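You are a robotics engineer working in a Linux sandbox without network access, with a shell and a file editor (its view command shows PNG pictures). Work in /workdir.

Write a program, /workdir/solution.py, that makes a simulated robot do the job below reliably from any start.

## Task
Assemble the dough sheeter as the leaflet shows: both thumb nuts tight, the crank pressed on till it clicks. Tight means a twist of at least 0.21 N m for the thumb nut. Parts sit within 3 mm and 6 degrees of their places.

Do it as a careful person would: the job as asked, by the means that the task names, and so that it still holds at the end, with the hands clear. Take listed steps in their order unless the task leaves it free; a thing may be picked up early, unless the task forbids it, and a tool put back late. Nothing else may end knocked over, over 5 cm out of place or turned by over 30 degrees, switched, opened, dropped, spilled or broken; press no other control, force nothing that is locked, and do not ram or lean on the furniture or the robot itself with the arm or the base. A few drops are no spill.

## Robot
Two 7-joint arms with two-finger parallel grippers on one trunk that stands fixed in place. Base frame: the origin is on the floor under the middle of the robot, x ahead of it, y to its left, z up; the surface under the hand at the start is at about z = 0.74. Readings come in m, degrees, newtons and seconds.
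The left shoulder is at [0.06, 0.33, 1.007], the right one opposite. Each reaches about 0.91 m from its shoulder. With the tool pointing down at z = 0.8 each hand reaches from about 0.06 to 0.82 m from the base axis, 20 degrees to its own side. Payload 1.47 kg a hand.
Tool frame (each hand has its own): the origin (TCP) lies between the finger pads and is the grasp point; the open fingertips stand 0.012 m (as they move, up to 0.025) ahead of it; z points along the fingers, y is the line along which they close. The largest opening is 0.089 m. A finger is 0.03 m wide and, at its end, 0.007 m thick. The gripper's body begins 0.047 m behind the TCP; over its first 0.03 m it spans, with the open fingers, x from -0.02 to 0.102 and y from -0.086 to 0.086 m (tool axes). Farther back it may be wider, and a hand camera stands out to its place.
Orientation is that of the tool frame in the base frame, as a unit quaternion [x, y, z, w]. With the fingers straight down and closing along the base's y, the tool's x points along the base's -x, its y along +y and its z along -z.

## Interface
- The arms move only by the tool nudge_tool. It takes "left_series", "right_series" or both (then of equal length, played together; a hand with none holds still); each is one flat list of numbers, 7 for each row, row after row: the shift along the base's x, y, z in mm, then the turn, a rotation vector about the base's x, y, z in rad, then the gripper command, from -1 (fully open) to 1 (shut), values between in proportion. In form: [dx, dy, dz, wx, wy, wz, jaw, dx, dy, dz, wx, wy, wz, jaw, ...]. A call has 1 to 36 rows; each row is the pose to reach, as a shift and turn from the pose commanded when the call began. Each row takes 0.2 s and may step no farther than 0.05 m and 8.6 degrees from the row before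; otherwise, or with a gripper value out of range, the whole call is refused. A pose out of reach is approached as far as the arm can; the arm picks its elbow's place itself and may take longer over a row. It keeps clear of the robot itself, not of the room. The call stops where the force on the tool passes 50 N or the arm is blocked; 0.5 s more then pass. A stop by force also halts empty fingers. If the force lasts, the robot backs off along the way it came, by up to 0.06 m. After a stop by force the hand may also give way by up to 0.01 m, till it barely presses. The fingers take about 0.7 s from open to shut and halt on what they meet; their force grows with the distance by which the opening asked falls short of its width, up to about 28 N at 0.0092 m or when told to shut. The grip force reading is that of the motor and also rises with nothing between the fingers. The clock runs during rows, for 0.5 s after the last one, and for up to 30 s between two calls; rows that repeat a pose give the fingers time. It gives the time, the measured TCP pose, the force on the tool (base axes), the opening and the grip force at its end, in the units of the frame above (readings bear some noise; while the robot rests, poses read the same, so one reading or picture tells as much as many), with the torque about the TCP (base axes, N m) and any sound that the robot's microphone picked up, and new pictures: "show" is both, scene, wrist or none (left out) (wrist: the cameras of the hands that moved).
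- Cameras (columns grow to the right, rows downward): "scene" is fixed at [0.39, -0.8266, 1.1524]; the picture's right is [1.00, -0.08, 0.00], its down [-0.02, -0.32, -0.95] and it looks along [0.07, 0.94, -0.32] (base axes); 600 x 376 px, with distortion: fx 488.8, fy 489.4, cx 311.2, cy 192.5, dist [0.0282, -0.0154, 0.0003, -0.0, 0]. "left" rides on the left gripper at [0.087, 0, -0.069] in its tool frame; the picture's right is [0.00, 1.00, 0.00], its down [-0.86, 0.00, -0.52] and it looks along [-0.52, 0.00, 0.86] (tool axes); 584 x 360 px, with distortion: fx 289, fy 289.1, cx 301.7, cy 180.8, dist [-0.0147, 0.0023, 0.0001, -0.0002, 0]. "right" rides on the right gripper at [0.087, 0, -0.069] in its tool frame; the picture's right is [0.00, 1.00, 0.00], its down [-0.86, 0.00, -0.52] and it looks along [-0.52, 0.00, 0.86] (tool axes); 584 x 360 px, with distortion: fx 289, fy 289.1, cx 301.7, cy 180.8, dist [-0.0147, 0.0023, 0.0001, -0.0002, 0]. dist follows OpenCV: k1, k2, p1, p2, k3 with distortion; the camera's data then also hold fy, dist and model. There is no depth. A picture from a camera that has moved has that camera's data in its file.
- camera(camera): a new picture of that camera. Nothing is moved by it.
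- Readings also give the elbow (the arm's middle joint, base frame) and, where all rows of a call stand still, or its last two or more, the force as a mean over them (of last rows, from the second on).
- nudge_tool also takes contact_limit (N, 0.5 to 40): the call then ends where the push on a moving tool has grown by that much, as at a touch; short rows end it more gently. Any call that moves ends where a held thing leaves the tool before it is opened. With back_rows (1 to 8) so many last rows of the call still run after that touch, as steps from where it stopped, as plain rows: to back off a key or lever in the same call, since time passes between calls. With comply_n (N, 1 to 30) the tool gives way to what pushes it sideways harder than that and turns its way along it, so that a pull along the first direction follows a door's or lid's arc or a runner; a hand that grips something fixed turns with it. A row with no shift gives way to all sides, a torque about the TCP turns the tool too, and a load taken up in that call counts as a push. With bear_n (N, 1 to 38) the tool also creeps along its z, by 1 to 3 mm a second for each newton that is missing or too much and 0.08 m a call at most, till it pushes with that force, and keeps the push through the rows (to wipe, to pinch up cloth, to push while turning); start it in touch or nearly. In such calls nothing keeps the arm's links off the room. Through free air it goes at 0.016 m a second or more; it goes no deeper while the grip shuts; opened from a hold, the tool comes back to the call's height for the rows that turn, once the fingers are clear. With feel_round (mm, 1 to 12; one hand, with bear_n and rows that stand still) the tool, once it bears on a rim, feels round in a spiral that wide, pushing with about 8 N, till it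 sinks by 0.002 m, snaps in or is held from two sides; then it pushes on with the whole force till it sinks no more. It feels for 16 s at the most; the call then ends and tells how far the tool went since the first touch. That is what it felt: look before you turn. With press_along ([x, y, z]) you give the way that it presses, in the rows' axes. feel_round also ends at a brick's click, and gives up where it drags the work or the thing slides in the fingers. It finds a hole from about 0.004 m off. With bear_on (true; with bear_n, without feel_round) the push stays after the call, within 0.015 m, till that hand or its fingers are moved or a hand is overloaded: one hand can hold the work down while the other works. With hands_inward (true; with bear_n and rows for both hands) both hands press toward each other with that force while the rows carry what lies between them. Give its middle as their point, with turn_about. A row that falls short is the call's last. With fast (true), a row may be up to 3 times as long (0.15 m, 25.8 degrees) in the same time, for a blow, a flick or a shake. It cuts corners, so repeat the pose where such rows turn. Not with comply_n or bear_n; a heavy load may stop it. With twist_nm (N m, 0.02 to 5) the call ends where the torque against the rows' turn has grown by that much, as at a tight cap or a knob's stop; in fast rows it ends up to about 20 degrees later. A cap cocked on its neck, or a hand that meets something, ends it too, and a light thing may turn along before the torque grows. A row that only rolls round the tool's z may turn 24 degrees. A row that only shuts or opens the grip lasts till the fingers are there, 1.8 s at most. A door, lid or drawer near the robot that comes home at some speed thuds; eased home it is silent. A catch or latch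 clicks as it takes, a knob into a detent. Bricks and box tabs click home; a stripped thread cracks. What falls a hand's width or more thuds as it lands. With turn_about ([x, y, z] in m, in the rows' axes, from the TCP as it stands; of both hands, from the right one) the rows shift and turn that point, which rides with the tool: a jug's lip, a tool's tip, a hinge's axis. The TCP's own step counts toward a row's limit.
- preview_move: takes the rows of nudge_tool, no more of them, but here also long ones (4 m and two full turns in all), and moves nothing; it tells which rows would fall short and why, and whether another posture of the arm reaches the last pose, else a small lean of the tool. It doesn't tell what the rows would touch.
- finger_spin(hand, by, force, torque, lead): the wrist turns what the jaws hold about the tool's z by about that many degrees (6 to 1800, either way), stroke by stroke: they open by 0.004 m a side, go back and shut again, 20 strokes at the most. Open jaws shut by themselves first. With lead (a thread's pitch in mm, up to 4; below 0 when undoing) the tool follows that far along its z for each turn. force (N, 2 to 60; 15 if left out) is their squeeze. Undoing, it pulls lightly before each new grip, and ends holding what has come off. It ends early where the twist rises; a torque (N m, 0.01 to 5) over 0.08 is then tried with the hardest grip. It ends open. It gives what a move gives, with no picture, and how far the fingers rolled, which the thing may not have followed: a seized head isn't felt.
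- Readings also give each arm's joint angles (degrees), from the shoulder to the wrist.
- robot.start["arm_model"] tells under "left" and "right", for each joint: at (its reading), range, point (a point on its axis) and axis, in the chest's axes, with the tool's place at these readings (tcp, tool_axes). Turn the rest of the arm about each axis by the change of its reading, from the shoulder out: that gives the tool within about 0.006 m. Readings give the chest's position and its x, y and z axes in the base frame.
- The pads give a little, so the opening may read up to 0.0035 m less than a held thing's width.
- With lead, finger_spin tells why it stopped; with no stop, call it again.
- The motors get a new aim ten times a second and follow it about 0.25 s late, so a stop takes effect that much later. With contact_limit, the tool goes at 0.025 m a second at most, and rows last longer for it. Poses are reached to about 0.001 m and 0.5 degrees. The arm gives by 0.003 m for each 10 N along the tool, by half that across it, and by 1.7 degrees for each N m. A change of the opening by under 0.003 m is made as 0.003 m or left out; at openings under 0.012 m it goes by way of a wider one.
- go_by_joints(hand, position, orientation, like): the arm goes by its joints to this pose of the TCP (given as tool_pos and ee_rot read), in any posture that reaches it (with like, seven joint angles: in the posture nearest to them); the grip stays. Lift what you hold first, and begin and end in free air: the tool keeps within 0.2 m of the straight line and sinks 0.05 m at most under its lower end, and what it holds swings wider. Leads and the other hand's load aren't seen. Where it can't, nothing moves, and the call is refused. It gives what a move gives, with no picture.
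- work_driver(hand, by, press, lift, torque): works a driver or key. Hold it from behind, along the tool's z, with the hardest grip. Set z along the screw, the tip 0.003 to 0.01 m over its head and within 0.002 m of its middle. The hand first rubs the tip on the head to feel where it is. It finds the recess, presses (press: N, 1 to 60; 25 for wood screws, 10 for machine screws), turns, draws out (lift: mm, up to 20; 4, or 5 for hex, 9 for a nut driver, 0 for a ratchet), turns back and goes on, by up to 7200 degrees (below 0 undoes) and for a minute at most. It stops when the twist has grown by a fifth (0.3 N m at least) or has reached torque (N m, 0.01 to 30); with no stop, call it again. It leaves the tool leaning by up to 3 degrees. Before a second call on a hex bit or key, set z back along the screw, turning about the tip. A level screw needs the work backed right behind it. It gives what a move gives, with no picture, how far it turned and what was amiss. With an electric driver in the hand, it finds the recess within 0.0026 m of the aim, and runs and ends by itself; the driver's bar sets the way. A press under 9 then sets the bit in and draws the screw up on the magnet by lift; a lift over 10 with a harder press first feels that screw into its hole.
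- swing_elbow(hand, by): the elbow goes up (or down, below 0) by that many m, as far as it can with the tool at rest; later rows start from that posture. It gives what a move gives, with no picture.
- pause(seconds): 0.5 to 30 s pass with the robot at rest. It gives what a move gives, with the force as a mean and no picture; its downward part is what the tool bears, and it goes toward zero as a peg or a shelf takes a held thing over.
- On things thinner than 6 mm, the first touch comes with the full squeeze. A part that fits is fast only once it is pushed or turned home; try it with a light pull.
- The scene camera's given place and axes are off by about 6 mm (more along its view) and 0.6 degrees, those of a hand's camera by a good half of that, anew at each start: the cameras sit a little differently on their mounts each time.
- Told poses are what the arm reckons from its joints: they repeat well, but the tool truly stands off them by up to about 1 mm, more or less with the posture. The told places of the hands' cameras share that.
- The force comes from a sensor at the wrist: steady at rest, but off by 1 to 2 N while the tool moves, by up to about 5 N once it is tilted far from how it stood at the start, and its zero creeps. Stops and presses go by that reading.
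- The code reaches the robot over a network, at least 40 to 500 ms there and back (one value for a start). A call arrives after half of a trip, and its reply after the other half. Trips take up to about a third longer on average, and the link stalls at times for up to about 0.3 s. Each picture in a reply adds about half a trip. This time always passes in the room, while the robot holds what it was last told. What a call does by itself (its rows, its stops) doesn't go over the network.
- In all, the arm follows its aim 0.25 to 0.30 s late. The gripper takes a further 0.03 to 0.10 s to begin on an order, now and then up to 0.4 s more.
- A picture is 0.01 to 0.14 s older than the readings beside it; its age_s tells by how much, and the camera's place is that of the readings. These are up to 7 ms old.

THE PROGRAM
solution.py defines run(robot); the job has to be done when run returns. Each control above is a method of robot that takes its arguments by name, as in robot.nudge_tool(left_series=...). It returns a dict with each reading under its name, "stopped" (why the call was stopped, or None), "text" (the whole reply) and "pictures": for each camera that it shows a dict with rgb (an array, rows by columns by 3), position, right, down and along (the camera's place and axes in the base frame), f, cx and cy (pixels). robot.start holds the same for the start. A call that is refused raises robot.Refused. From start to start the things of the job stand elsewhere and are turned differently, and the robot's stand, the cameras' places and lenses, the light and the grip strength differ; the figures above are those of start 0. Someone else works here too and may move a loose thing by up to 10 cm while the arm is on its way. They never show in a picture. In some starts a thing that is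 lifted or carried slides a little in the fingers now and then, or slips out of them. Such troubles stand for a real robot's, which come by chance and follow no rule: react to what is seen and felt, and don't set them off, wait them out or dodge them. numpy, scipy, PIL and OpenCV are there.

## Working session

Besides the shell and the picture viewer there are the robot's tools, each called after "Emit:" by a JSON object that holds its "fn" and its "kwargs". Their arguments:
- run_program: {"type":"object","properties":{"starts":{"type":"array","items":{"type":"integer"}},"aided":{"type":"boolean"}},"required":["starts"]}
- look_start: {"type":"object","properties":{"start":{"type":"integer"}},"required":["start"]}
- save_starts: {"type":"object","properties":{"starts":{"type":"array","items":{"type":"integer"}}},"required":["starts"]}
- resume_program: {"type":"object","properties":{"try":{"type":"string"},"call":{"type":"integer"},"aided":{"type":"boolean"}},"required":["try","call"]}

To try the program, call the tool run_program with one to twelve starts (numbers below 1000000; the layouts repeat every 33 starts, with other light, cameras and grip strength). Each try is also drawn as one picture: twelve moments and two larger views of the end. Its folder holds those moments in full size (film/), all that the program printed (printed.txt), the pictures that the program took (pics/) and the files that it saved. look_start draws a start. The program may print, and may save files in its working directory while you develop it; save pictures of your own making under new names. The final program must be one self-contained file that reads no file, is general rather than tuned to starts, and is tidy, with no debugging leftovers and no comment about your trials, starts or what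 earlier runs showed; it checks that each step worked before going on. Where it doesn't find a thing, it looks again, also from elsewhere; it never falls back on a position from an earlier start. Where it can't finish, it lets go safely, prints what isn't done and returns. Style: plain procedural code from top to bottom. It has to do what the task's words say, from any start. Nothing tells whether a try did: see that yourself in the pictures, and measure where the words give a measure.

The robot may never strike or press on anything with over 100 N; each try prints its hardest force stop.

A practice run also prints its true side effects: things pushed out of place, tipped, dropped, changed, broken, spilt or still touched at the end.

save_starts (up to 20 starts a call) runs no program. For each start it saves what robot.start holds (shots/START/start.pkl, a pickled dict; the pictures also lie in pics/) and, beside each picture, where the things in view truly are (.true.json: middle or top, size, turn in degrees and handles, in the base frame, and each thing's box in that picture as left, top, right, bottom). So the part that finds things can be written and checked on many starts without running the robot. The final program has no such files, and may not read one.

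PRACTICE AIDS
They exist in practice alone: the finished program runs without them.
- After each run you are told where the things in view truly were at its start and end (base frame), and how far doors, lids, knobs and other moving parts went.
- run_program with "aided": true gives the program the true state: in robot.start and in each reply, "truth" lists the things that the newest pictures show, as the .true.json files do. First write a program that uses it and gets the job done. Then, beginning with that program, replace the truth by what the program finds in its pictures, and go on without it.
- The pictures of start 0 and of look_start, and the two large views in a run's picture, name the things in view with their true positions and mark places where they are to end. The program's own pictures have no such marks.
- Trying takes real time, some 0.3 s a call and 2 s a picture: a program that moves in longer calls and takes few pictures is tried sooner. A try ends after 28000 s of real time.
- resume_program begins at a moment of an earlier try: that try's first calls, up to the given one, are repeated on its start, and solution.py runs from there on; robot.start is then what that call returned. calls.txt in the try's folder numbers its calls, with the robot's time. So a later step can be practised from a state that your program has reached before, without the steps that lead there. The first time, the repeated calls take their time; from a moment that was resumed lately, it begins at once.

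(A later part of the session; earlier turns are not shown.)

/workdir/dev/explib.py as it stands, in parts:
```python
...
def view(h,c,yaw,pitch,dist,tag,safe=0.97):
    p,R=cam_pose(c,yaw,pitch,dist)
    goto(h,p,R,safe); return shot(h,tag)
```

View /workdir/tmp/l.png

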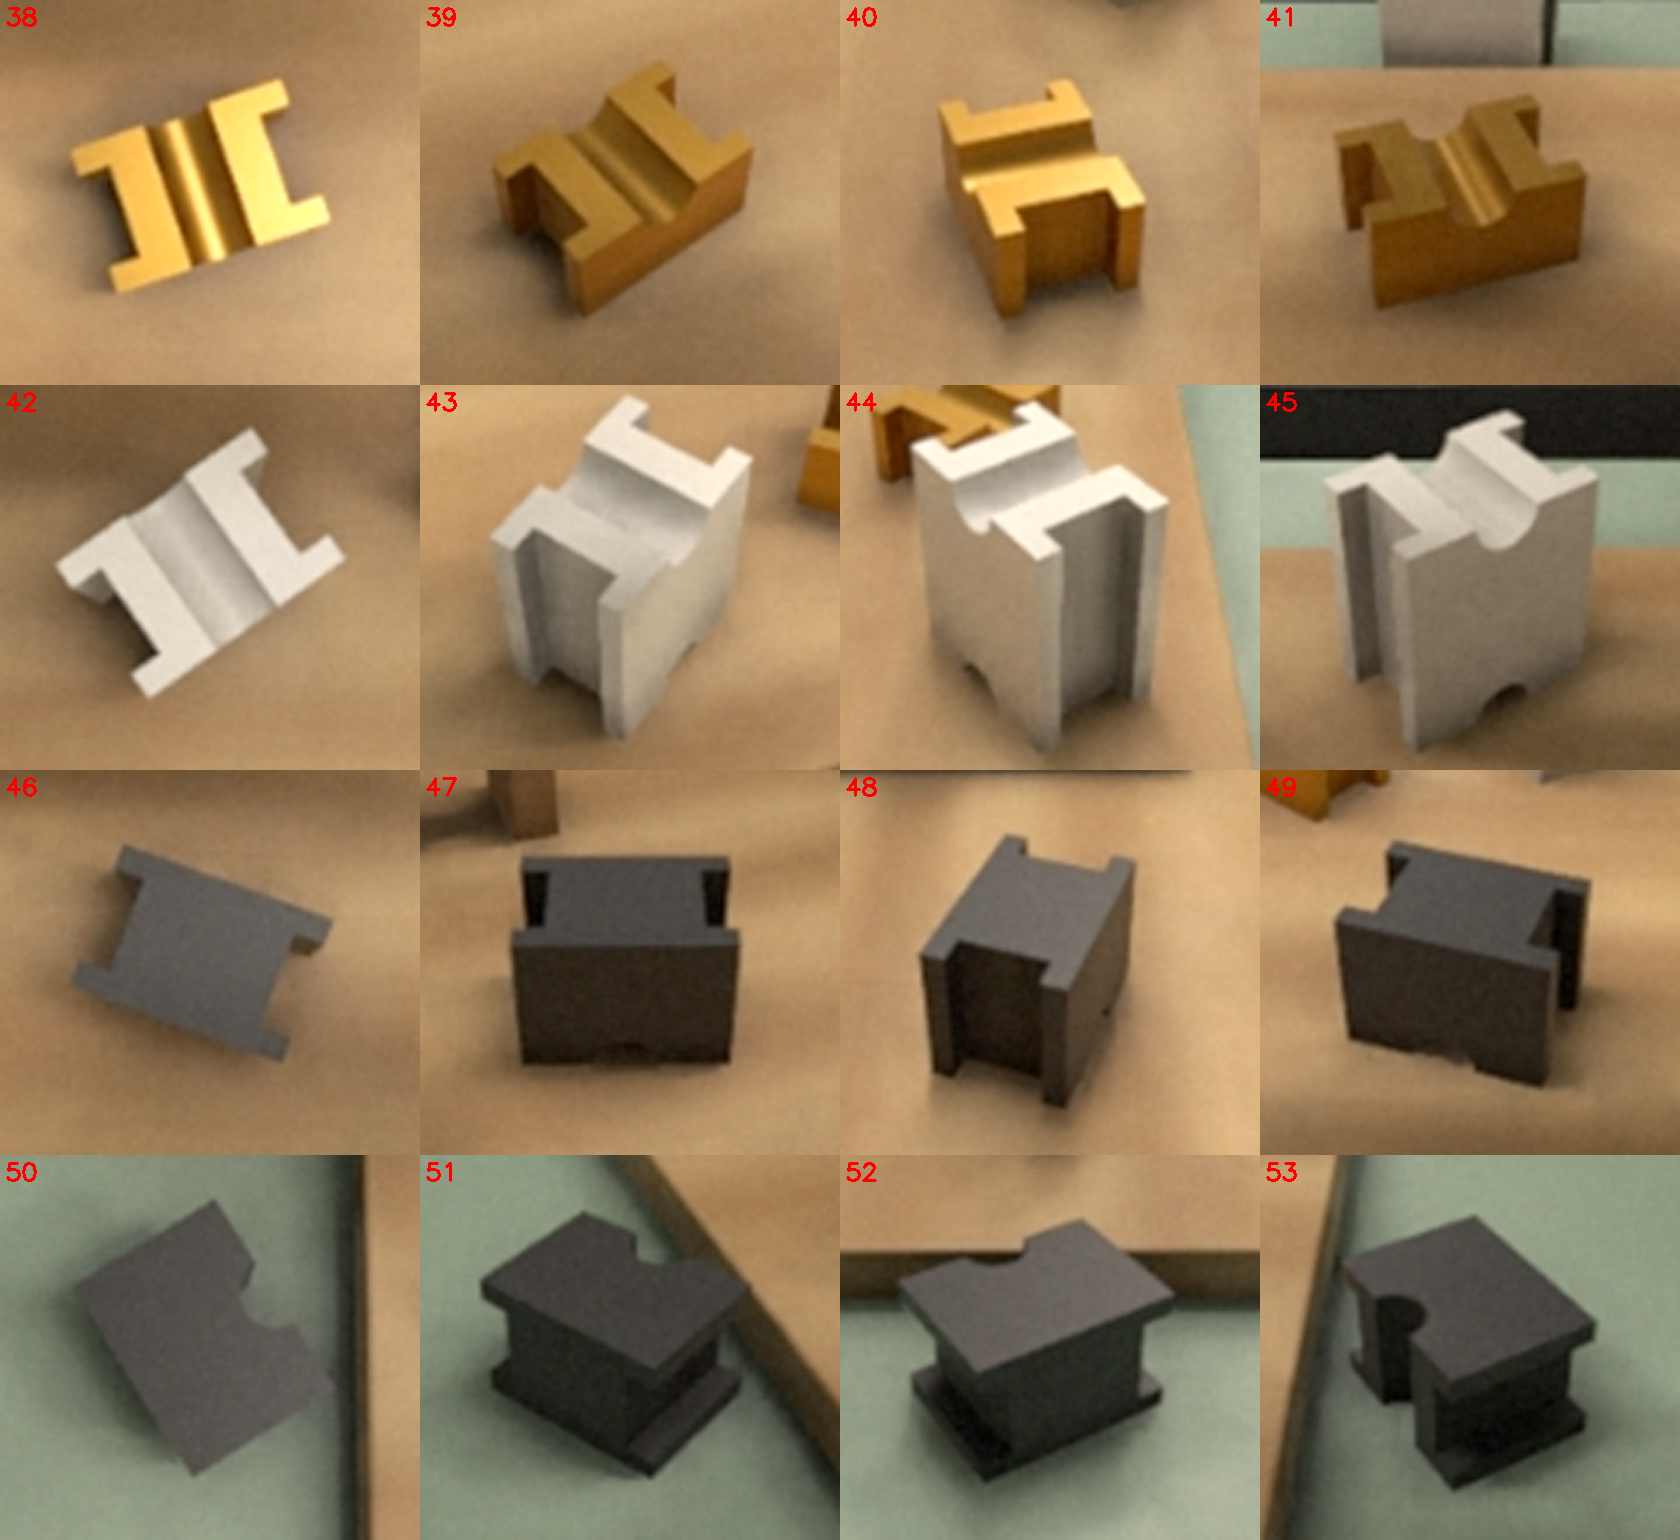

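View /workdir/tmp/l2.png

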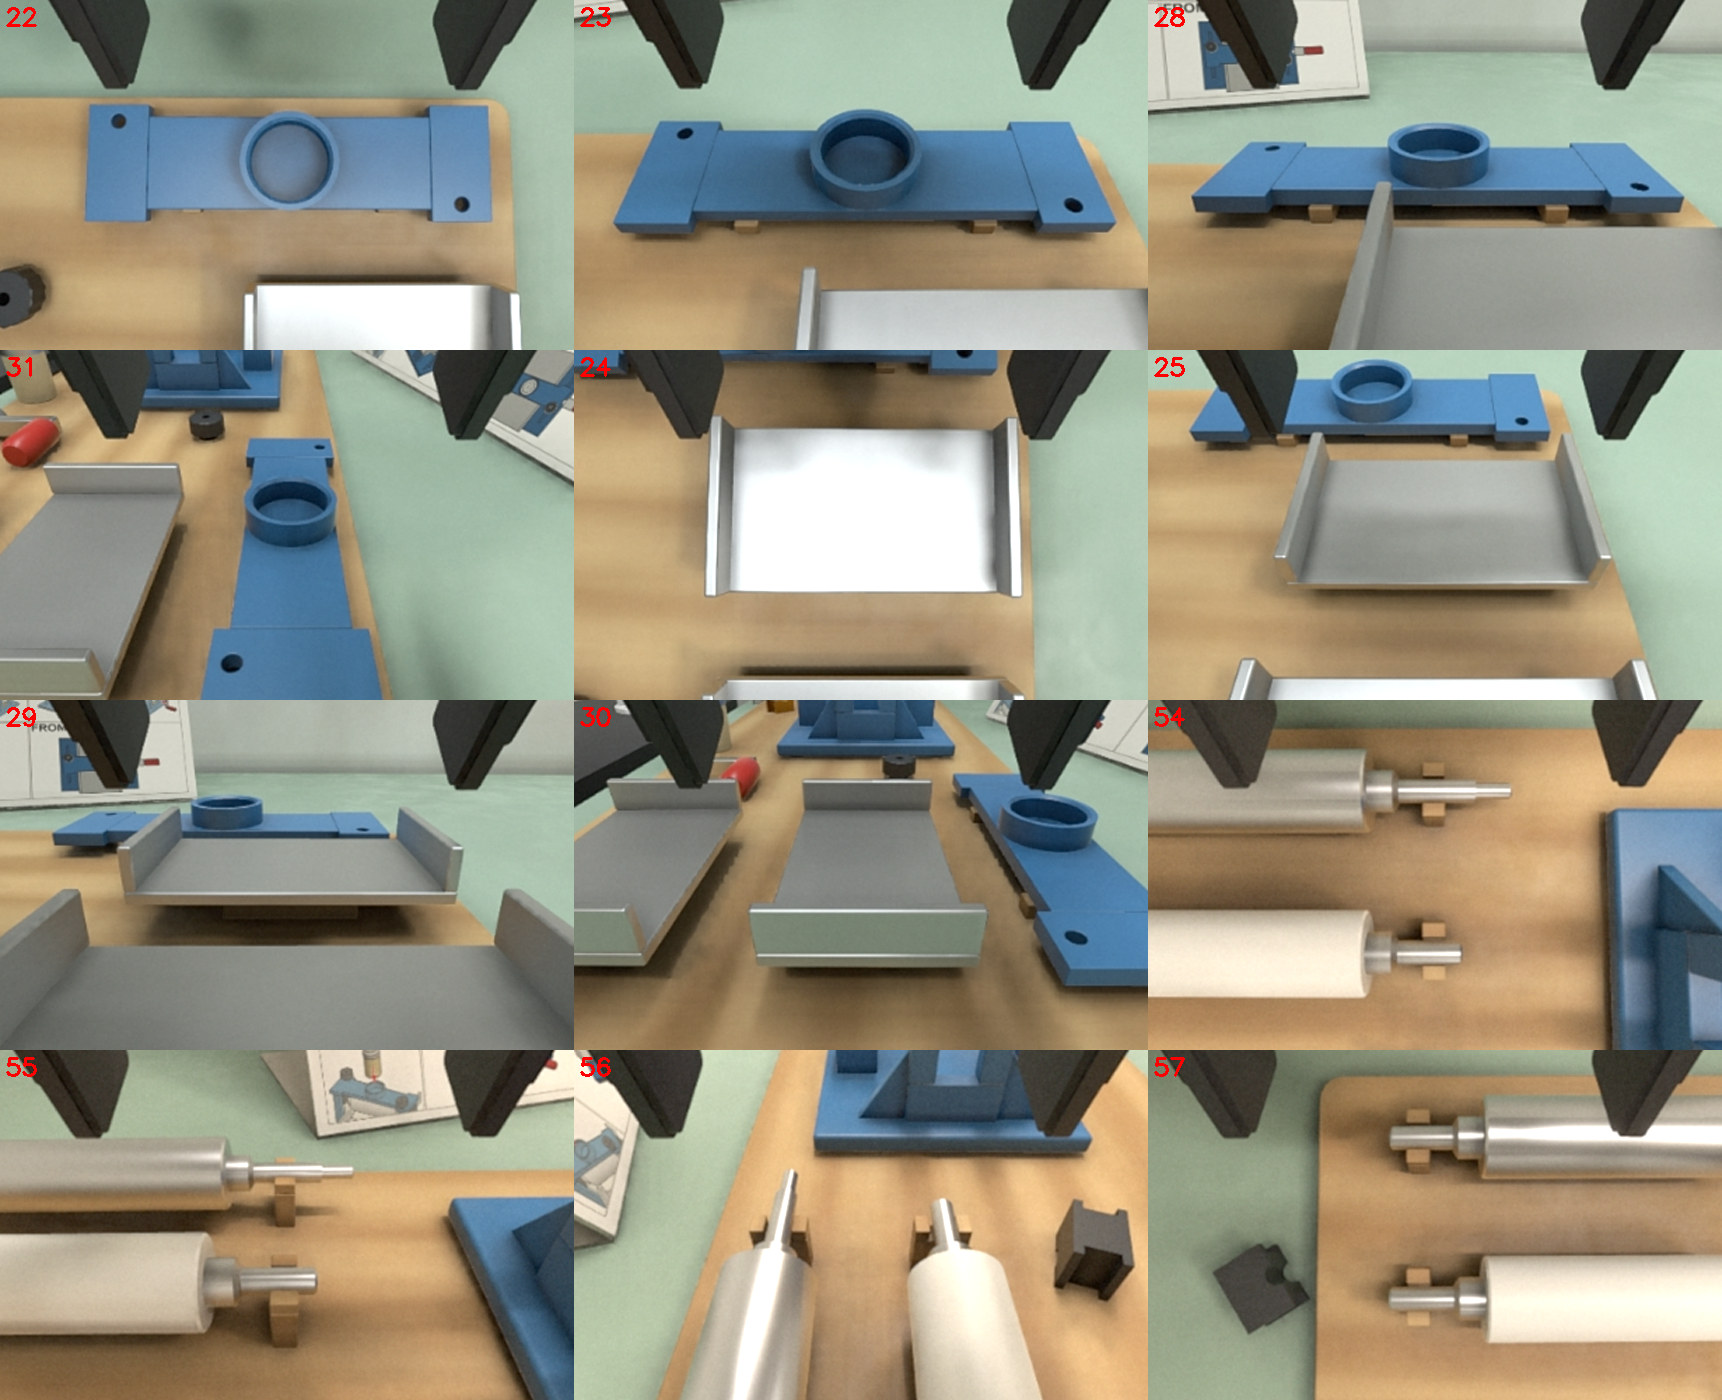

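```bash
cd /workdir; cat > dev/geo.py <<'E'
import cv2
import numpy as np
from scipy.optimize import least_squares
from scipy.spatial import ConvexHull, cKDTree
from scipy.spatial.transform import Rotation

# ----------------------------------------------------------------------------------------------------------------
# Poses (4 x 4 matrices, lengths in mm)
# ----------------------------------------------------------------------------------------------------------------

X, Y, Z = np.eye(3)


def pose(place=(0, 0, 0), turn=np.eye(3)):
    T = np.eye(4)
    T[:3, :3], T[:3, 3] = turn, place
    return T


def rot(axis, degrees):
    return Rotation.from_rotvec(unit(axis) * np.radians(degrees)).as_matrix()


def unit(v):
    v = np.asarray(v, float)
    return v / np.maximum(np.linalg.norm(v, axis=-1, keepdims=True), 1e-12)


def inverse(T):
    return pose(-T[:3, :3].T @ T[:3, 3], T[:3, :3].T)


def apply(T, points):
    return np.asarray(points, float) @ T[:3, :3].T + T[:3, 3]


def shifted(T, by):
    return pose(T[:3, 3] + by, T[:3, :3])


def rotvec(turn):
    return Rotation.from_matrix(turn).as_rotvec()


def twisted(T, twist):
    """T shifted by twist[:3] and turned about its own origin by the rotation vector twist[3:]."""
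    return pose(T[:3, 3] + twist[:3], Rotation.from_rotvec(twist[3:]).as_matrix() @ T[:3, :3])


def twist_between(A, B):
    return np.r_[B[:3, 3] - A[:3, 3], rotvec(B[:3, :3] @ A[:3, :3].T)]


def apart(A, B):
    """Distance in mm and angle in degrees between two poses."""
    twist = twist_between(A, B)
    return np.linalg.norm(twist[:3]), np.degrees(np.linalg.norm(twist[3:]))


def swing(a, b):
    """The shortest turn that takes direction a to direction b."""
    a, b = unit(a), unit(b)
    axis = np.cross(a, b)
    if np.linalg.norm(axis) < 1e-8:
        axis = np.cross(a, X if abs(a[0]) < 0.9 else Y)
    return rot(axis, np.degrees(np.arccos(np.clip(a @ b, -1, 1))))


# ----------------------------------------------------------------------------------------------------------------
# Shapes: unions of convex pieces, with points along their edges for fitting them to pictures
# ----------------------------------------------------------------------------------------------------------------

def box(xs, ys, zs):
    return np.array([(x, y, z) for x in xs for y in ys for z in zs], float)


def circle(radius, z, at=(0, 0), sides=32):
    a = (np.arange(sides) + 0.5) * 2 * np.pi / sides
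    return np.c_[at[0] + radius * np.cos(a), at[1] + radius * np.sin(a), np.full(sides, z)]


def lathe(profile, at=(0, 0), sides=32):
    return np.vstack([circle(radius, z, at, sides) for radius, z in profile])


def rectangle(half_x, half_y, z, at=(0, 0)):
    return np.array([(at[0] + i * half_x, at[1] + j * half_y, z) for i, j in ((1, 1), (-1, 1), (-1, -1), (1, -1))])


def along_line(a, b, step):
    count = max(1, round(np.linalg.norm(b - a) / step))
    return a + np.outer((np.arange(count) + 0.5) / count, b - a)


def depth_outside(shape, points):
    """How far points (in the shape's axes) lie outside it; negative inside."""
    heights = points @ shape["planes"][:, :3].T + shape["planes"][:, 3]
    return np.maximum.reduceat(heights, shape["starts"], axis=1).min(axis=1)


def make_shape(pieces, marks=(), step=2.0):
    """pieces: corner points of convex solids; marks: (closed outline, normal) of rims that lie in a face."""
    planes, starts, edges = [], [], []
    for piece in pieces:
        hull = ConvexHull(piece)
        starts.append(len(planes))
        planes += list(np.unique(hull.equations.round(5) + 0.0, axis=0))
        for i, others in enumerate(hull.neighbors):
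            for k, j in enumerate(others):
                n, m = hull.equations[i, :3], hull.equations[j, :3]
                if i < j and n @ m < 0.99999:
                    a, b = piece[np.delete(hull.simplices[i], k)]
                    edges += [(p, unit(b - a), n, m) for p in along_line(a, b, step)]
    shape = {"planes": np.array(planes), "starts": np.array(starts)}
    edges = np.array(edges)
    point, way, n = edges[:, 0], edges[:, 1], edges[:, 2]
    angles = (np.arange(36) + 0.5) * np.pi / 18
    filled = np.mean([depth_outside(shape, point + 0.2 * (np.cos(a) * n + np.sin(a) * np.cross(way, n))) < 1e-4
                      for a in angles], axis=0)
    rounded = (edges[:, 2] * edges[:, 3]).sum(axis=1) > 0.92
    keep = np.where(rounded, filled < 0.52, (abs(filled - 0.5) > 0.1) & (filled < 0.9))
    twins = cKDTree(point).query_pairs(0.05, output_type="ndarray")
    keep[twins[keep[twins[:, 0]], 1]] = False
    edges, rounded = edges[keep], rounded[keep]
    for outline, normal in marks:
        rim = [(p, unit(b - a), normal, normal) for a, b in zip(outline, np.roll(outline, 1, axis=0))
               for p in along_line(a, b, step)]
        edges, rounded = np.concatenate([edges, rim]), np.r_[rounded, np.zeros(len(rim), bool)]
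    corners = np.vstack(pieces)
    corners = corners[ConvexHull(corners).vertices]
    shape.update(edges=edges, rounded=rounded, corners=corners, pieces=pieces,
                 radius=np.linalg.norm(corners, axis=1).max())
    return shape


def ray_hits(shape, eye, points):
    """For the rays from eye to points (shape's axes): the share of the way at which each enters each piece."""
    planes, starts = shape["planes"].astype(np.float32), shape["starts"]
    at_eye = (planes[:, :3] @ eye + planes[:, 3] + 0.08).astype(np.float32)
    fall = (eye - points).astype(np.float32) @ planes[:, :3].T
    share = at_eye / np.where(abs(fall) < 1e-6, np.float32(1e-6), fall)
    enter = np.maximum.reduceat(np.where(fall > -1e-6, share, -np.inf), starts, axis=1)
    leave = np.minimum.reduceat(np.where(fall > -1e-6, np.inf, share), starts, axis=1)
    return np.where((enter < leave) & (leave > 0), enter, np.inf)


def hidden(eye, points, bodies):
    """Which points are covered, seen from eye, by the bodies (pairs of shape and pose)."""
    covered = np.zeros(len(points), bool)
    ways = unit(points - eye)
    for shape, T in bodies:
        centre = T[:3, 3] - eye
        near = ~covered & (centre @ centre - (ways @ centre) ** 2 < shape["radius"] ** 2)
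        if near.any():
            back = inverse(T)
            covered[near] = ray_hits(shape, apply(back, eye), apply(back, points[near])).min(axis=1) < 1
    return covered


# ----------------------------------------------------------------------------------------------------------------
# Pictures and the fitting of shapes to their edges
# ----------------------------------------------------------------------------------------------------------------

def make_view(picture):
    """A picture freed of its distortion, with its camera's told pose."""
    K = np.array([[picture["f"], 0, picture["cx"]], [0, picture.get("fy", picture["f"]), picture["cy"]], [0, 0, 1]])
    height, width = picture["rgb"].shape[:2]
    maps = cv2.initUndistortRectifyMap(K, np.array(picture.get("dist", np.zeros(5)), float), None, K,
                                       (width, height), cv2.CV_32FC1)
    image = cv2.remap(picture["rgb"].astype(np.float32), *maps, cv2.INTER_CUBIC, borderMode=cv2.BORDER_REPLICATE)
    axes = Rotation.from_matrix(np.c_[picture["right"], picture["down"], picture["along"]]).as_matrix()
    return {"image": cv2.GaussianBlur(np.clip(image, 0, 255), (0, 0), 0.6), "K": K,
            "eye": pose(1000 * np.array(picture["position"]), axes)}


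def project(view, points):
    local = (points - view["eye"][:3, 3]) @ view["eye"][:3, :3]
    depth = np.maximum(local[..., 2], 1e-3)
    return local[..., :2] / depth[..., None] * view["K"].diagonal()[:2] + view["K"][:2, 2], depth


def rays(view, pixels):
    flat = (np.asarray(pixels, float) - view["K"][:2, 2]) / view["K"].diagonal()[:2]
    return np.concatenate([flat, np.ones_like(flat[..., :1])], axis=-1) @ view["eye"][:3, :3].T


def on_level(view, pixels, z):
    ways, eye = rays(view, pixels), view["eye"][:3, 3]
    return eye + ways * (z - eye[2]) / np.minimum(ways[..., 2:], -1e-3)


def in_picture(view, pixels, rim=4):
    size = np.array(view["image"].shape[1::-1])
    return ((pixels > rim) & (pixels < size - 1 - rim)).all(axis=-1)


def sample(image, pixels):
    pixels = pixels.astype(np.float32)
    return cv2.remap(image, pixels[..., 0], pixels[..., 1], cv2.INTER_LINEAR, borderMode=cv2.BORDER_REPLICATE)


def seen_edges(view, shape, T, others=()):
    """Indices of the shape's edge points that show in the view."""
    eye, edges = view["eye"][:3, 3], shape["edges"]
    to_eye = apply(inverse(T), eye) - edges[:, 0]
    facing = np.einsum("nk,nfk->nf", to_eye, edges[:, 2:]) > 0
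    points = apply(T, edges[:, 0])
    pixels, depth = project(view, points)
    good = np.where(shape["rounded"], facing[:, 0] != facing[:, 1], True) & in_picture(view, pixels) & (depth > 20)
    good &= abs((unit(to_eye) * edges[:, 1]).sum(axis=1)) < 0.95
    index = np.flatnonzero(good)
    index = index[~hidden(eye, points[index], [(shape, T), *others])]
    if "covered" in view:
        column, row = pixels[index].round().astype(int).T
        index = index[~view["covered"][row, column]]
    return index


def edge_offsets(view, shape, T, index, reach):
    """For edge points: their places, the pixels gained per mm of shift, how far the picture's edge is, its worth."""
    points = apply(T, shape["edges"][index, 0])
    pixels, depth = project(view, points)
    tangent = unit(project(view, points + 0.1 * shape["edges"][index, 1] @ T[:3, :3].T)[0] - pixels)
    normal = tangent[:, ::-1] * (-1, 1)
    steps = np.arange(-np.ceil(reach) - 1.5, np.ceil(reach) + 1.6, 0.5)
    line = pixels[:, None] + steps[:, None] * normal[:, None]
    profile = sum(sample(view["image"], line + side * tangent[:, None]) for side in (-1, 0, 1)) / 3
    slope = np.linalg.norm(profile[:, 2:] - profile[:, :-2], axis=2)
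    noise = 1.5 + 0.035 * profile[:, 1:-1].mean(axis=2)
    strength = (slope ** 2 / (slope ** 2 + (2 * noise) ** 2))[:, 1:-1]
    peak = (slope[:, 1:-1] >= slope[:, 2:]) & (slope[:, 1:-1] > slope[:, :-2])
    merit = peak * strength * np.exp(-(steps[2:-2] / reach) ** 2)
    best, each = merit.argmax(axis=1), np.arange(len(index))
    before, top, after = (slope[each, best + k] for k in range(3))
    offset = steps[best + 2] + 0.25 * (after - before) / np.maximum(2 * top - before - after, 1e-6) * peak[each, best]
    scaled = normal * view["K"].diagonal()[:2]
    flat = (pixels - view["K"][:2, 2]) / view["K"].diagonal()[:2]
    gain = np.c_[scaled, -(scaled * flat).sum(axis=1)] / depth[:, None] @ view["eye"][:3, :3].T
    return points, gain, offset, (peak * strength)[each, best]
E
cat > dev/shapes0.py <<'E'
from geo import *
def frame_shape():
    pieces=[box((-85,85),(-108,108),(2,12))]
    marks=[]
    for s in (-1,1):
        y=81*s
        pieces.append(box((-27.3,27.3),(y-7,y+7),(12,32)))
        for t in (-1,1):
            pieces.append(box((12.3*t,27.3*t),(y-7,y+7),(32,125)))
            pieces.append(np.array([(x*t,y+d,z) for d in (-3,3) for x,z in ((27.3,12),(55,12),(27.3,50))]))
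        pieces.append(lathe([(3,125),(3,145),(2,147)],(19.8*s,y),16))
        pieces.append(box((58*s-14.5,58*s+14.5),(-26,26),(12,66)))
        marks.append((rectangle(9,19,66,(58*s,0)),Z))
    return make_shape(pieces,marks,3.0)
E
cat > dev/tools.py <<'E'
import pickle,sys
from geo import *
def load(path):
    sh=pickle.load(open(path,'rb'))
    vs=[]
    for s in sh:
        v=make_view(s['pic']); v['tag']=s['tag']; v['cam']=s['cam']; v['told']=v['eye'].copy(); v['truth']=s.get('truth')
        if s.get('pose') is not None: v['tool']=pose(1000*s['pose'][0],s['pose'][1])
        vs.append(v)
    return vs
def overlay(v,bodies,scale=2,crop=None,gain=1.3,flip=True,others=(),col=(0,255,255)):
    im=v['image'][:,:,::-1]
    im=(255*(np.clip(im/255.*gain,0,1))**0.8).astype(np.uint8)
    if crop is None: crop=(0,0,im.shape[1],im.shape[0])
    M=np.array([[scale,0,-crop[0]*scale],[0,scale,-crop[1]*scale]],float)
    im=cv2.warpAffine(im,M,(int((crop[2]-crop[0])*scale),int((crop[3]-crop[1])*scale)),flags=cv2.INTER_CUBIC)
    for k,(sh,T) in enumerate(bodies):
        idx=seen_edges(v,sh,T,[b for j,b in enumerate(bodies) if j!=k]+list(others))
        px=(project(v,apply(T,sh['edges'][idx,0]))[0]-crop[:2])*scale
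        for p in px: cv2.circle(im,(int(p[0]*16),int(p[1]*16)),12,col,-1,cv2.LINE_AA,4)
    return np.ascontiguousarray(im[::-1,::-1]) if flip else im
def around(v,p,half):
    c=project(v,np.array(p,float))[0]
    return (c[0]-half,c[1]-half,c[0]+half,c[1]+half)
def sheet(ims,cols,out='/workdir/tmp/l.png',labels=None):
    h=max(i.shape[0] for i in ims); w=max(i.shape[1] for i in ims)
    ims=[cv2.copyMakeBorder(i,0,h-i.shape[0],0,w-i.shape[1],0) for i in ims]
    if labels:
        for i,l in zip(ims,labels): cv2.putText(i,str(l),(3,14),0,.45,(0,0,255),1,cv2.LINE_AA)
    while len(ims)%cols: ims.append(np.zeros_like(ims[0]))
    cv2.imwrite(out,np.vstack([np.hstack(ims[i:i+cols]) for i in range(0,len(ims),cols)]))
E
cat > dev/t1.py <<'E'
from tools import *
from shapes0 import *
import time
vs=load('/workdir/runs/004_start0/shots.pkl')
t=time.time(); F=frame_shape(); print(time.time()-t,len(F['edges']),len(F['planes']))
T=pose((425,80,752))
sheet([overlay(vs[i],[(F,T)],2,(100,20,500,340)) for i in (11,13,33,35)],2)
for i in (11,13,33,40): print((inverse(vs[i]['tool'])@vs[i]['eye']).round(4))
E
cd dev; python3 t1.py
```

```text
0.08621883392333984 2368 142
[[-1.80000e-03 -8.54800e-01 -5.18900e-01  8.67150e+01]
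 [ 1.00000e+00 -1.30000e-03 -1.20000e-03  1.56780e+00]
 [ 4.00000e-04 -5.18900e-01  8.54800e-01 -6.88153e+01]
 [ 0.00000e+00  0.00000e+00  0.00000e+00  1.00000e+00]]
[[ 0.00000e+00 -8.55700e-01 -5.17500e-01  8.71143e+01]
 [ 1.00000e+00 -5.00000e-04  9.00000e-04  1.27650e+00]
 [-1.00000e-03 -5.17500e-01  8.55700e-01 -6.91296e+01]
 [ 0.00000e+00  0.00000e+00  0.00000e+00  1.00000e+00]]
[[-1.50000e-03 -8.56500e-01 -5.16100e-01  8.58747e+01]
 [ 1.00000e+00 -7.00000e-04 -1.80000e-03  2.74900e-01]
 [ 1.20000e-03 -5.16100e-01  8.56500e-01 -6.80585e+01]
 [ 0.00000e+00  0.00000e+00  0.00000e+00  1.00000e+00]]
[[-0.00000e+00 -8.55700e-01 -5.17500e-01  8.78001e+01]
 [ 1.00000e+00 -1.00000e-03  1.50000e-03 -1.27910e+00]
 [-1.80000e-03 -5.17500e-01  8.55700e-01 -6.86923e+01]
 [ 0.00000e+00  0.00000e+00  0.00000e+00  1.00000e+00]]
```

View /workdir/tmp/l.png

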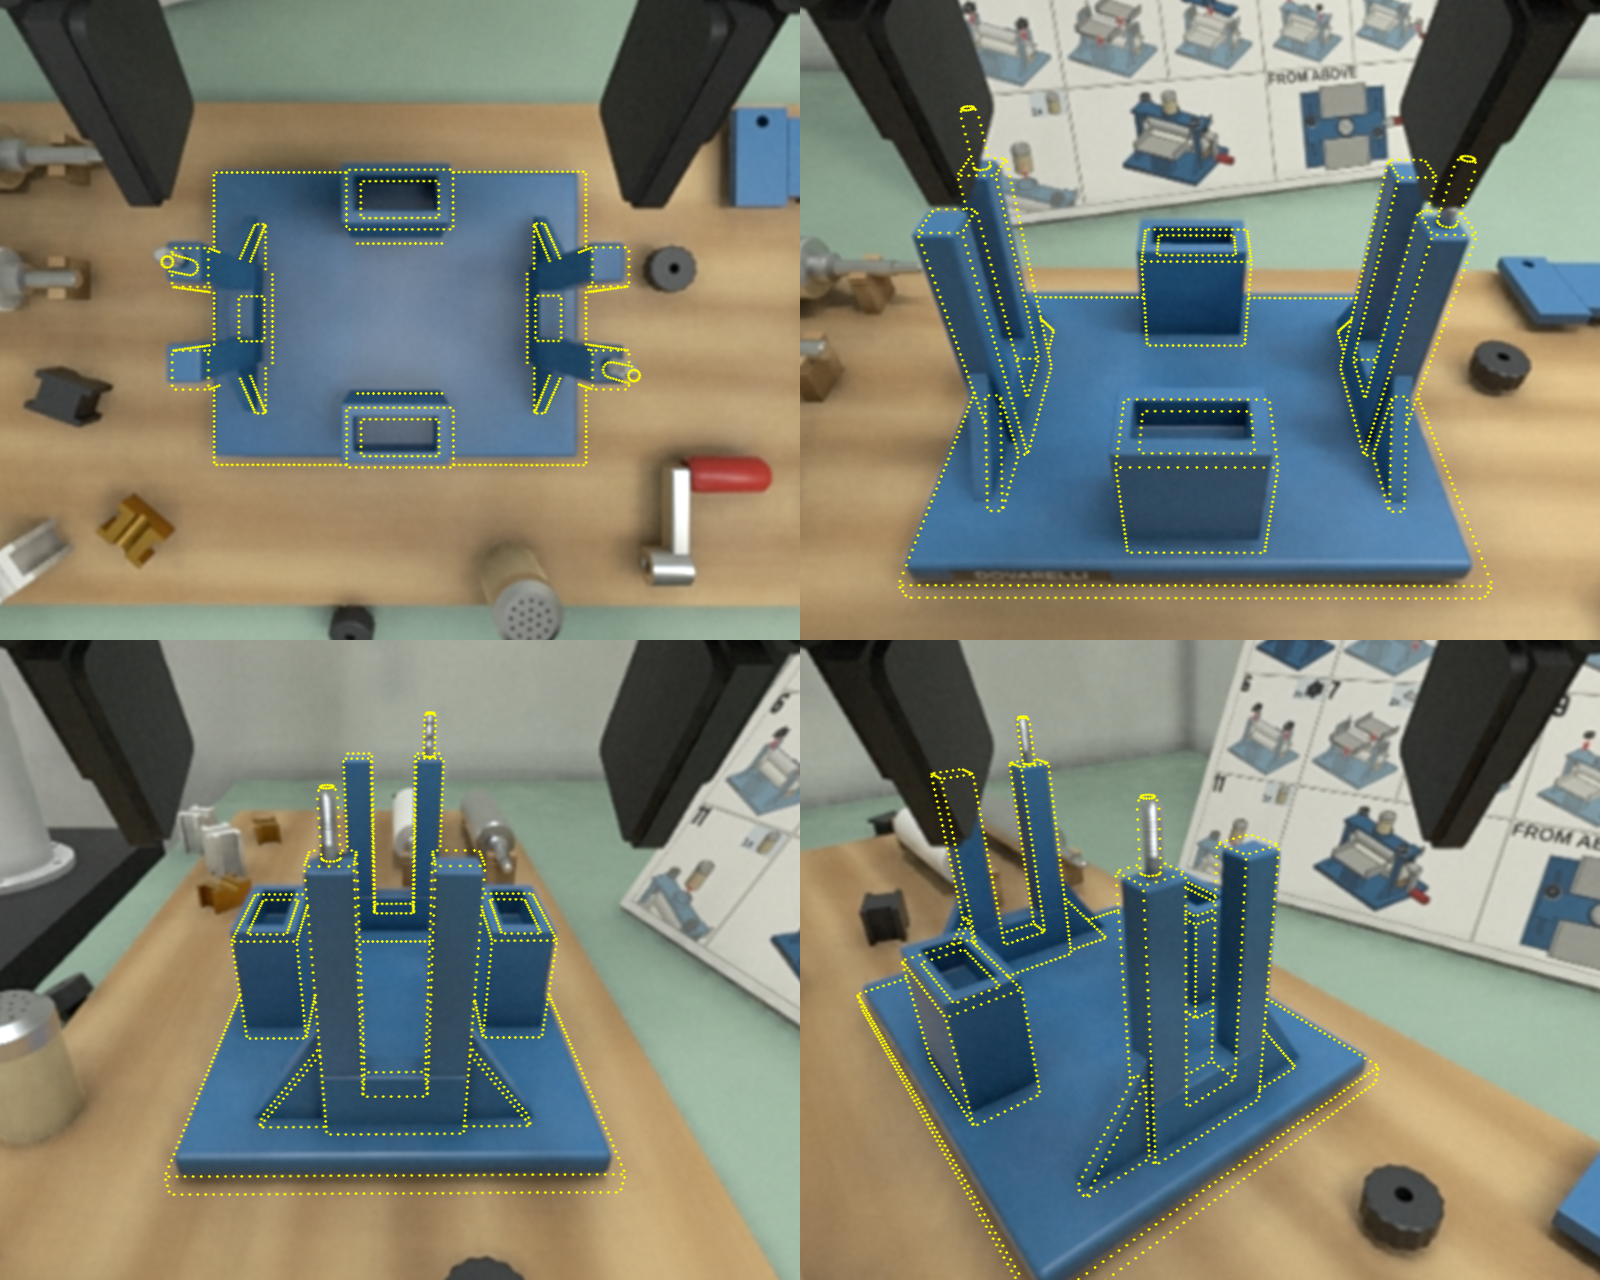

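```bash
cd /workdir/dev; cat > bundle.py <<'E'
from tools import *
def dark_mask(v):
    # fingers: dark region attached to the lower rim
    g=v['image'].max(axis=2)<60
    n,lab=cv2.connectedComponents(g.astype(np.uint8))
    ids=np.unique(lab[-2,:]); m=np.isin(lab,ids[ids>0])
    m[:225]=False
    return cv2.dilate(m.astype(np.uint8),np.ones((9,9)))>0
def bundle(vs,items,mounts,iters=12,reach0=8,view_sig=(0.8,0.15),fixmount=False,verbose=True,reach1=1.5):
    """items: dicts with fn, par (dict), free (list), T, sig (6), views (list)"""
    use=sorted({i for it in items for i in it['views']})
    for i in use: vs[i].setdefault('corr',np.zeros(6)); vs[i].setdefault('covered',dark_mask(vs[i]))
    for it in items: it.setdefault('T0',it['T'].copy()); it.setdefault('par0',dict(it['par']))
    def seteye(v):
        v['eye']=twisted(v['told']@twisted(np.eye(4),mounts[v['cam']]),v['corr'])
    off={};n=0
    for c in mounts: off[c]=n;n+=6
    for i in use: off[i]=n;n+=6
    for k,it in enumerate(items): it['o']=n;n+=6+len(it['free'])
    for step in range(iters):
        reach=max(reach1,reach0*0.75**step)
        H=np.zeros((n,n));b=np.zeros(n)
        for i in use: seteye(vs[i])
        for it in items:
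            it['shape']=sh=it['fn'](**it['par']); it['d']=[]
            for f in it['free']:
                s2=it['fn'](**{**it['par'],f:it['par'][f]+0.02})
                key=lambda s: np.c_[s['edges'][:,0],5*abs(s['edges'][:,1]),s['edges'][:,2]+s['edges'][:,3]]
                j=cKDTree(key(s2)).query(key(sh))[1]
                d=s2['edges'][j,0]-sh['edges'][:,0]; w=sh['edges'][:,1]
                d=(d-w*(d*w).sum(1)[:,None])/0.02; d[np.linalg.norm(d,axis=1)>3]=0
                it['d'].append(d)
        allr=[]
        for it in items:
            it['res']=[]
            for i in it['views']:
                v=vs[i];sh=it['shape'];T=it['T']
                idx=seen_edges(v,sh,T,[(o['shape'],o['T']) for o in items if o is not it])
                if len(idx)<5: continue
                P,g,r,w=edge_offsets(v,sh,T,idx,reach)
                it['res']+=list(r[w>.5]); w=w/(1+(r/(reach/3))**2)**2*0.5
                J=np.zeros((len(P),n))
                o=it['o'];J[:,o:o+3]=g;J[:,o+3:o+6]=np.cross(P-T[:3,3],g)
                for k,d in enumerate(it['d']): J[:,o+6+k]=((d[idx]@T[:3,:3].T)*g).sum(1)
                Jc=-np.c_[g,np.cross(P-v['eye'][:3,3],g)]
                J[:,off[i]:off[i]+6]=Jc
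                R=v['told'][:3,:3];J[:,off[v['cam']]:off[v['cam']]+6]=np.c_[Jc[:,:3]@R,Jc[:,3:]@R]
                H+=J.T@(J*w[:,None]);b+=J.T@(w*r)
        def prior(o,cur,sig):
            sig=np.array(sig,float);k=np.arange(o,o+len(sig));H[k,k]+=1/sig**2;b[k]-=cur/sig**2
        for c in mounts: prior(off[c],mounts[c]*(0 if fixmount else 1),[1e-4]*6 if fixmount else [4]*3+[.008]*3)
        for i in use: prior(off[i],vs[i]['corr'],[view_sig[0]]*3+[np.radians(view_sig[1])]*3)
        for it in items:
            prior(it['o'],twist_between(it['T0'],it['T']),it['sig'])
            prior(it['o']+6,np.array([it['par'][f]-it['par0'][f] for f in it['free']]),[3]*len(it['free']))
        x=np.linalg.solve(H,b)
        for c in mounts: mounts[c]=mounts[c]+x[off[c]:off[c]+6]
        for i in use: vs[i]['corr']=vs[i]['corr']+x[off[i]:off[i]+6]
        for it in items:
            it['T']=twisted(it['T'],x[it['o']:it['o']+6])
            for k,f in enumerate(it['free']): it['par'][f]+=x[it['o']+6+k]
    for v in vs:
        v.setdefault('corr',np.zeros(6)); seteye(v)
    if verbose:
        for c in mounts: print(c,mounts[c][:3].round(2),np.degrees(mounts[c][3:]).round(2))
        for it in items:
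            it['shape']=it['fn'](**it['par'])
            t=twist_between(it['T0'],it['T'])
            print(it['fn'].__name__,t[:3].round(2),np.degrees(t[3:]).round(2),'mad',np.median(np.abs(it['res'])).round(2),{k:round(float(x),2) for k,x in it['par'].items()})
E
cat > shapes0.py <<'E'
from geo import *
def frame(bx,by,bz,py,pw,pi,po,pz,sz,gx,gz,gw,kx,kw,ky,kz,hx,hy,stx,stz,sr):
    pieces=[box((-bx,bx),(-by,by),(3,bz))]
    marks=[]
    for s in (-1,1):
        y=py*s
        pieces.append(box((-po,po),(y-pw,y+pw),(bz,sz)))
        for t in (-1,1):
            pieces.append(box((pi*t,po*t),(y-pw,y+pw),(sz,pz)))
            pieces.append(np.array([(x*t,y+d,z) for d in (-gw,gw) for x,z in ((po,bz),(gx,bz),(po,gz))]))
        pieces.append(lathe([(sr,pz),(sr,stz-1),(sr-1,stz)],(stx*s,y),24))
        pieces.append(box((kx*s-kw,kx*s+kw),(-ky,ky),(bz,kz)))
        marks.append((rectangle(hx,hy,kz,(kx*s,0)),Z))
    return make_shape(pieces,marks,3.0)
FP=dict(bx=84,by=107,bz=15,py=81,pw=7,pi=12.3,po=27.3,pz=123,sz=35,gx=55,gz=55,gw=3,kx=58,kw=14.5,ky=26,kz=68,hx=9,hy=19,stx=19.8,stz=147,sr=3)
def bearing(t,w,h,c,f,r,d,top=1,bottom=0):
    # x: thickness, y: width, z: height.  c: half core width, f: half gap between flanges
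    ys=r*np.sin(np.radians(np.linspace(-90,90,9)))
    cut=lambda y: np.sqrt(max(r*r-y*y,0))*d/r
    pieces=[]
    for a,b in zip(ys[:-1],ys[1:]):
        pieces.append(np.array([(x,y,z) for x in (-t,t) for y in (a,b) for z in (h-top*cut(y),-h+bottom*cut(y))]))
    for s in (-1,1):
        pieces.append(box((-t,t),(s*r,s*c),(-h,h)))
        for u in (-1,1): pieces.append(box((u*f,u*t),(s*c,s*w),(-h,h)))
    return make_shape(pieces,(),1.5)
def bB(**k): return bearing(**k,top=1,bottom=0)
def bM(**k): return bearing(**k,top=1,bottom=1)
def bT(**k): return bearing(**k,top=0,bottom=1)
def roller(r,l,cr,cl,sr,sl,er=0,el=0,e2=0):
    p=[lathe([(r,-l),(r,l)],sides=48),lathe([(cr,-cl),(cr,cl)]),lathe([(sr,-sl),(sr,e2 or sl)],sides=24)]
    if er: p.append(lathe([(er,e2),(er,el)],sides=24))
    return make_shape(p,(),3.0)
def bridge(L,W,z0,z1,l,w,cr,ci,cz,hx,hy,hr):
    p=[box((-w,w),(-l,l),(z0,z1)),lathe([(cr,z1),(cr,cz)],sides=40)]
    m=[(circle(ci,cz,sides=40),Z)]
    for s in (-1,1):
        p.append(box((-W,W),(s*l,s*L),(z0,z1))); m.append((circle(hr,z1,(s*hx,s*hy),16),Z))
    return make_shape(p,m,3.0)
def plate(L,W,z0,z1,z2,t):
    p=[box((-W,W),(-L,L),(z0,z1))]+[box((-W,W),(s*L,s*(L-t)),(z1,z2)) for s in (-1,1)]
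    return make_shape(p,(),3.0)
def nut(r,z0,z1,hr):
    return make_shape([lathe([(r,z0),(r,z1)],sides=32),lathe([(7,-8.5),(7,z0)])],[(circle(hr,z1,sides=16),Z)],2.0)
def duster(r,R,z1,z2,z3,r3):
    return make_shape([lathe([(r,-28.5),(r,z1)]),lathe([(R,z1),(R,z2),(r3,z3)])],(),3.0)
def crank(hr,h0,h1,a0,a1,aw,al,gx,gr,g0,g1,gc):
    # hub axis along y, bore at +y; arm along +x
    Q=rot(X,-90)
    p=[lathe([(hr,h0),(hr,h1)])@Q.T, box((0,al),(a0,a1),(-aw,aw)),
       lathe([(gr-gc,g0),(gr,g0+4),(gr,g1-4),(gr-gc,g1)],(gx,0))@Q.T]
    return make_shape(p,(),2.0)
E
cat > t2.py <<'E'
from bundle import *
from shapes0 import *
vs=load('/workdir/runs/004_start0/shots.pkl')
m={'left':np.zeros(6),'right':np.zeros(6)}
S=[.3,.3,.2,.002,.002,.01]
def item(fn,par,T,views,fixed=(),sig=S): return dict(fn=fn,par=dict(par),free=[k for k in par if k not in fixed],T=T,sig=sig,views=list(views))
fr=item(frame,FP,pose((425,80,752)),[11,12,13,14,15,16,17,33,34,35,54,55,56,46,47,48],sig=[.1,.1,.1,.001,.001,.002])
bp=dict(t=11.5,w=17,c=11.7,f=7.7,r=5.3,d=5.3)
items=[fr]
fr['views']=[11,12,13,14,15,16,17,33,34,35]
bundle(vs,items,m,14)
fr['views']+=[54,55,56,46,47,48]
Rr=rot(X,90)
items+=[item(bB,dict(bp,h=9),pose((298,392,761),rot(Z,-162)),range(38,42)),
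 item(bM,dict(bp,h=20),pose((280,297,772),rot(Z,-145)),range(42,46)),
 item(bT,dict(bp,h=12.5),pose((376,273,764.5),rot(Z,-20)),range(46,50)),
 item(roller,dict(r=18,l=56,cr=7,cl=68,sr=4,sl=100),pose((444,360,779),Rr),range(54,60),sig=[.3,.3,.3,.002,.0001,.005]),
 item(roller,dict(r=18,l=56,cr=7,cl=68,sr=4,sl=100,er=3,el=122,e2=106),pose((514,360,779),Rr),range(54,60),sig=[.3,.3,.3,.002,.0001,.005]),
 item(bridge,dict(L=100,W=29,z0=-10.5,z1=-2,l=70,w=23,cr=23,ci=19,cz=10.5,hx=20,hy=83,hr=3.7),pose((518,-220,770.5)),[22,23,28,31,24,25,29,30]),
 item(plate,dict(L=60,W=35,z0=-2,z1=2,z2=18,t=4),pose((425,-260,772)),[24,25,29,30,31]),
 item(nut,dict(r=13.6,z0=-4.5,z1=8.5,hr=3.2),pose((452,-83,760.5)),[20,21,33,35,14,16],sig=[.3,.3,.2,.002,.002,.0001]),
 item(duster,dict(r=17.5,R=18.5,z1=15,z2=24,z3=28.5,r3=14),pose((267,10,780.5)),[26,27,33,11,15],sig=[.3,.3,.2,.002,.002,.0001]),
 item(crank,dict(hr=10,h0=-9,h1=15,a0=-8.5,a1=0,aw=7,al=62,gx=56,gr=11,g0=-55,g1=-9,gc=3),pose((274.5,-85,762.5)),[18,19,32,36,37],sig=[1,.01,.3,.03,.03,.03]),
]
for it in items[1:]: it['keep']=it['free']; it['free']=[]
bundle(vs,items,m,6,12,verbose=False,reach1=4)
for it in items[1:]: it['free']=it['keep']
bundle(vs,items,m,10,5)
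pickle.dump((vs,items,m),open('/workdir/tmp/b1.pkl','wb'))
for i in (11,13,33,35,38,40,44,55): print(i,vs[i]['corr'][:3].round(2),np.degrees(vs[i]['corr'][3:]).round(2))
B=[(it['shape'],it['T']) for it in items]
sheet([overlay(vs[i],B,2,(100,20,500,340)) for i in (13,35,23,55)],2)
E
time python3 t2.py
```

```text
left [0. 0. 0.] [0. 0. 0.]
right [-0.23 -0.45 -3.62] [ 0.21 -0.24 -0.18]
frame [ 0.03  0.02 -0.02] [0.   0.03 0.02] mad 0.3 {'bx': 83.22, 'by': 105.65, 'bz': 15.6, 'py': 83.35, 'pw': 6.3, 'pi': 12.55, 'po': 27.68, 'pz': 123.57, 'sz': 40.5, 'gx': 57.28, 'gz': 61.09, 'gw': 3.58, 'kx': 58.47, 'kw': 14.5, 'ky': 26.28, 'kz': 70.73, 'hx': 8.5, 'hy': 20.2, 'stx': 20.18, 'stz': 146.35, 'sr': 2.72}
left [-1.11  1.42  6.09] [0.09 0.08 0.09]
right [ 0.23 -1.22 -7.41] [ 0.22 -0.35 -0.13]
frame [0.02 0.06 0.06] [-0.04  0.01 -0.09] mad 0.27 {'bx': 84.03, 'by': 107.3, 'bz': 13.85, 'py': 85.06, 'pw': 6.5, 'pi': 12.84, 'po': 28.19, 'pz': 122.85, 'sz': 38.56, 'gx': 57.71, 'gz': 59.11, 'gw': 3.65, 'kx': 59.56, 'kw': 14.78, 'ky': 26.74, 'kz': 68.85, 'hx': 8.69, 'hy': 20.71, 'stx': 20.54, 'stz': 146.21, 'sr': 2.78}
bB [-0.1   0.17  0.  ] [-0.   -0.01  0.44] mad 0.12 {'t': 11.5, 'w': 16.96, 'c': 12.06, 'f': 7.37, 'r': 5.27, 'd': 5.44, 'h': 8.91}
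bM [-0.12  0.12 -0.  ] [-0.02  0.01  0.11] mad 0.11 {'t': 11.54, 'w': 16.96, 'c': 12.06, 'f': 7.33, 'r': 5.29, 'd': 5.37, 'h': 19.97}
bT [-0.09  0.23 -0.07] [ 0.   -0.    0.06] mad 0.12 {'t': 11.43, 'w': 16.84, 'c': 12.04, 'f': 7.44, 'r': 5.39, 'd': 5.34, 'h': 12.47}
roller [ 0.06 -0.07 -0.08] [-0.02 -0.    0.05] mad 0.23 {'r': 18.06, 'l': 58.61, 'cr': 6.44, 'cl': 69.64, 'sr': 4.06, 'sl': 99.81}
roller [-0.22  0.07 -0.05] [0.01 0.   0.05] mad 0.26 {'r': 17.97, 'l': 58.68, 'cr': 5.28, 'cl': 69.96, 'sr': 5.01, 'sl': 99.13, 'er': 3.03, 'el': 120.92, 'e2': 105.74}
bridge [-0.02  0.17 -0.01] [-0.03 -0.04 -0.03] mad 0.19 {'L': 99.77, 'W': 28.85, 'z0': -10.41, 'z1': -2.89, 'l': 70.08, 'w': 22.85, 'cr': 22.87, 'ci': 18.52, 'cz': 10.13, 'hx': 20.5, 'hy': 84.95, 'hr': 3.67}
plate [ 0.03  0.17 -0.02] [ 0.01 -0.02 -0.01] mad 0.21 {'L': 59.42, 'W': 34.65, 'z0': -4.08, 'z1': 0.61, 'z2': 16.78, 't': 3.71}
nut [0.12 0.   0.  ] [ 0.  0. -0.] mad 0.34 {'r': 13.7, 'z0': -3.49, 'z1': 7.56, 'hr': 3.16}
duster [-0.03  0.18  0.  ] [-0.02  0.   -0.  ] mad 0.12 {'r': 18.26, 'R': 18.71, 'z1': 14.71, 'z2': 23.69, 'z3': 27.95, 'r3': 14.15}
crank [-0.    0.   -0.11] [-0.46  0.18  0.16] mad 0.39 {'hr': 10.18, 'h0': -6.88, 'h1': 16.3, 'a0': -6.09, 'a1': 2.41, 'aw': 7.05, 'al': 60.43, 'gx': 55.76, 'gr': 10.91, 'g0': -54.39, 'g1': -6.84, 'gc': 3.0}
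11 [ 0.   -0.18 -0.5 ] [-0.03  0.02  0.01]
13 [-0.19 -0.49  0.11] [-0.02 -0.   -0.07]
33 [-0.62 -0.85  0.35] [-0.02  0.04  0.07]
35 [-0.01 -0.67  0.04] [-0.04  0.02  0.04]
38 [ 0.09 -0.58 -0.08] [-0.05 -0.01 -0.01]
40 [ 0.32 -0.23 -0.04] [-0.01 -0.02  0.01]
44 [ 0.49 -0.26  0.13] [-0.02 -0.03  0.04]
55 [ 0.22  0.18 -0.11] [ 0.02 -0.03 -0.05]
real	2m1.386s
user	3m30.953s
sys	0m20.565s
```

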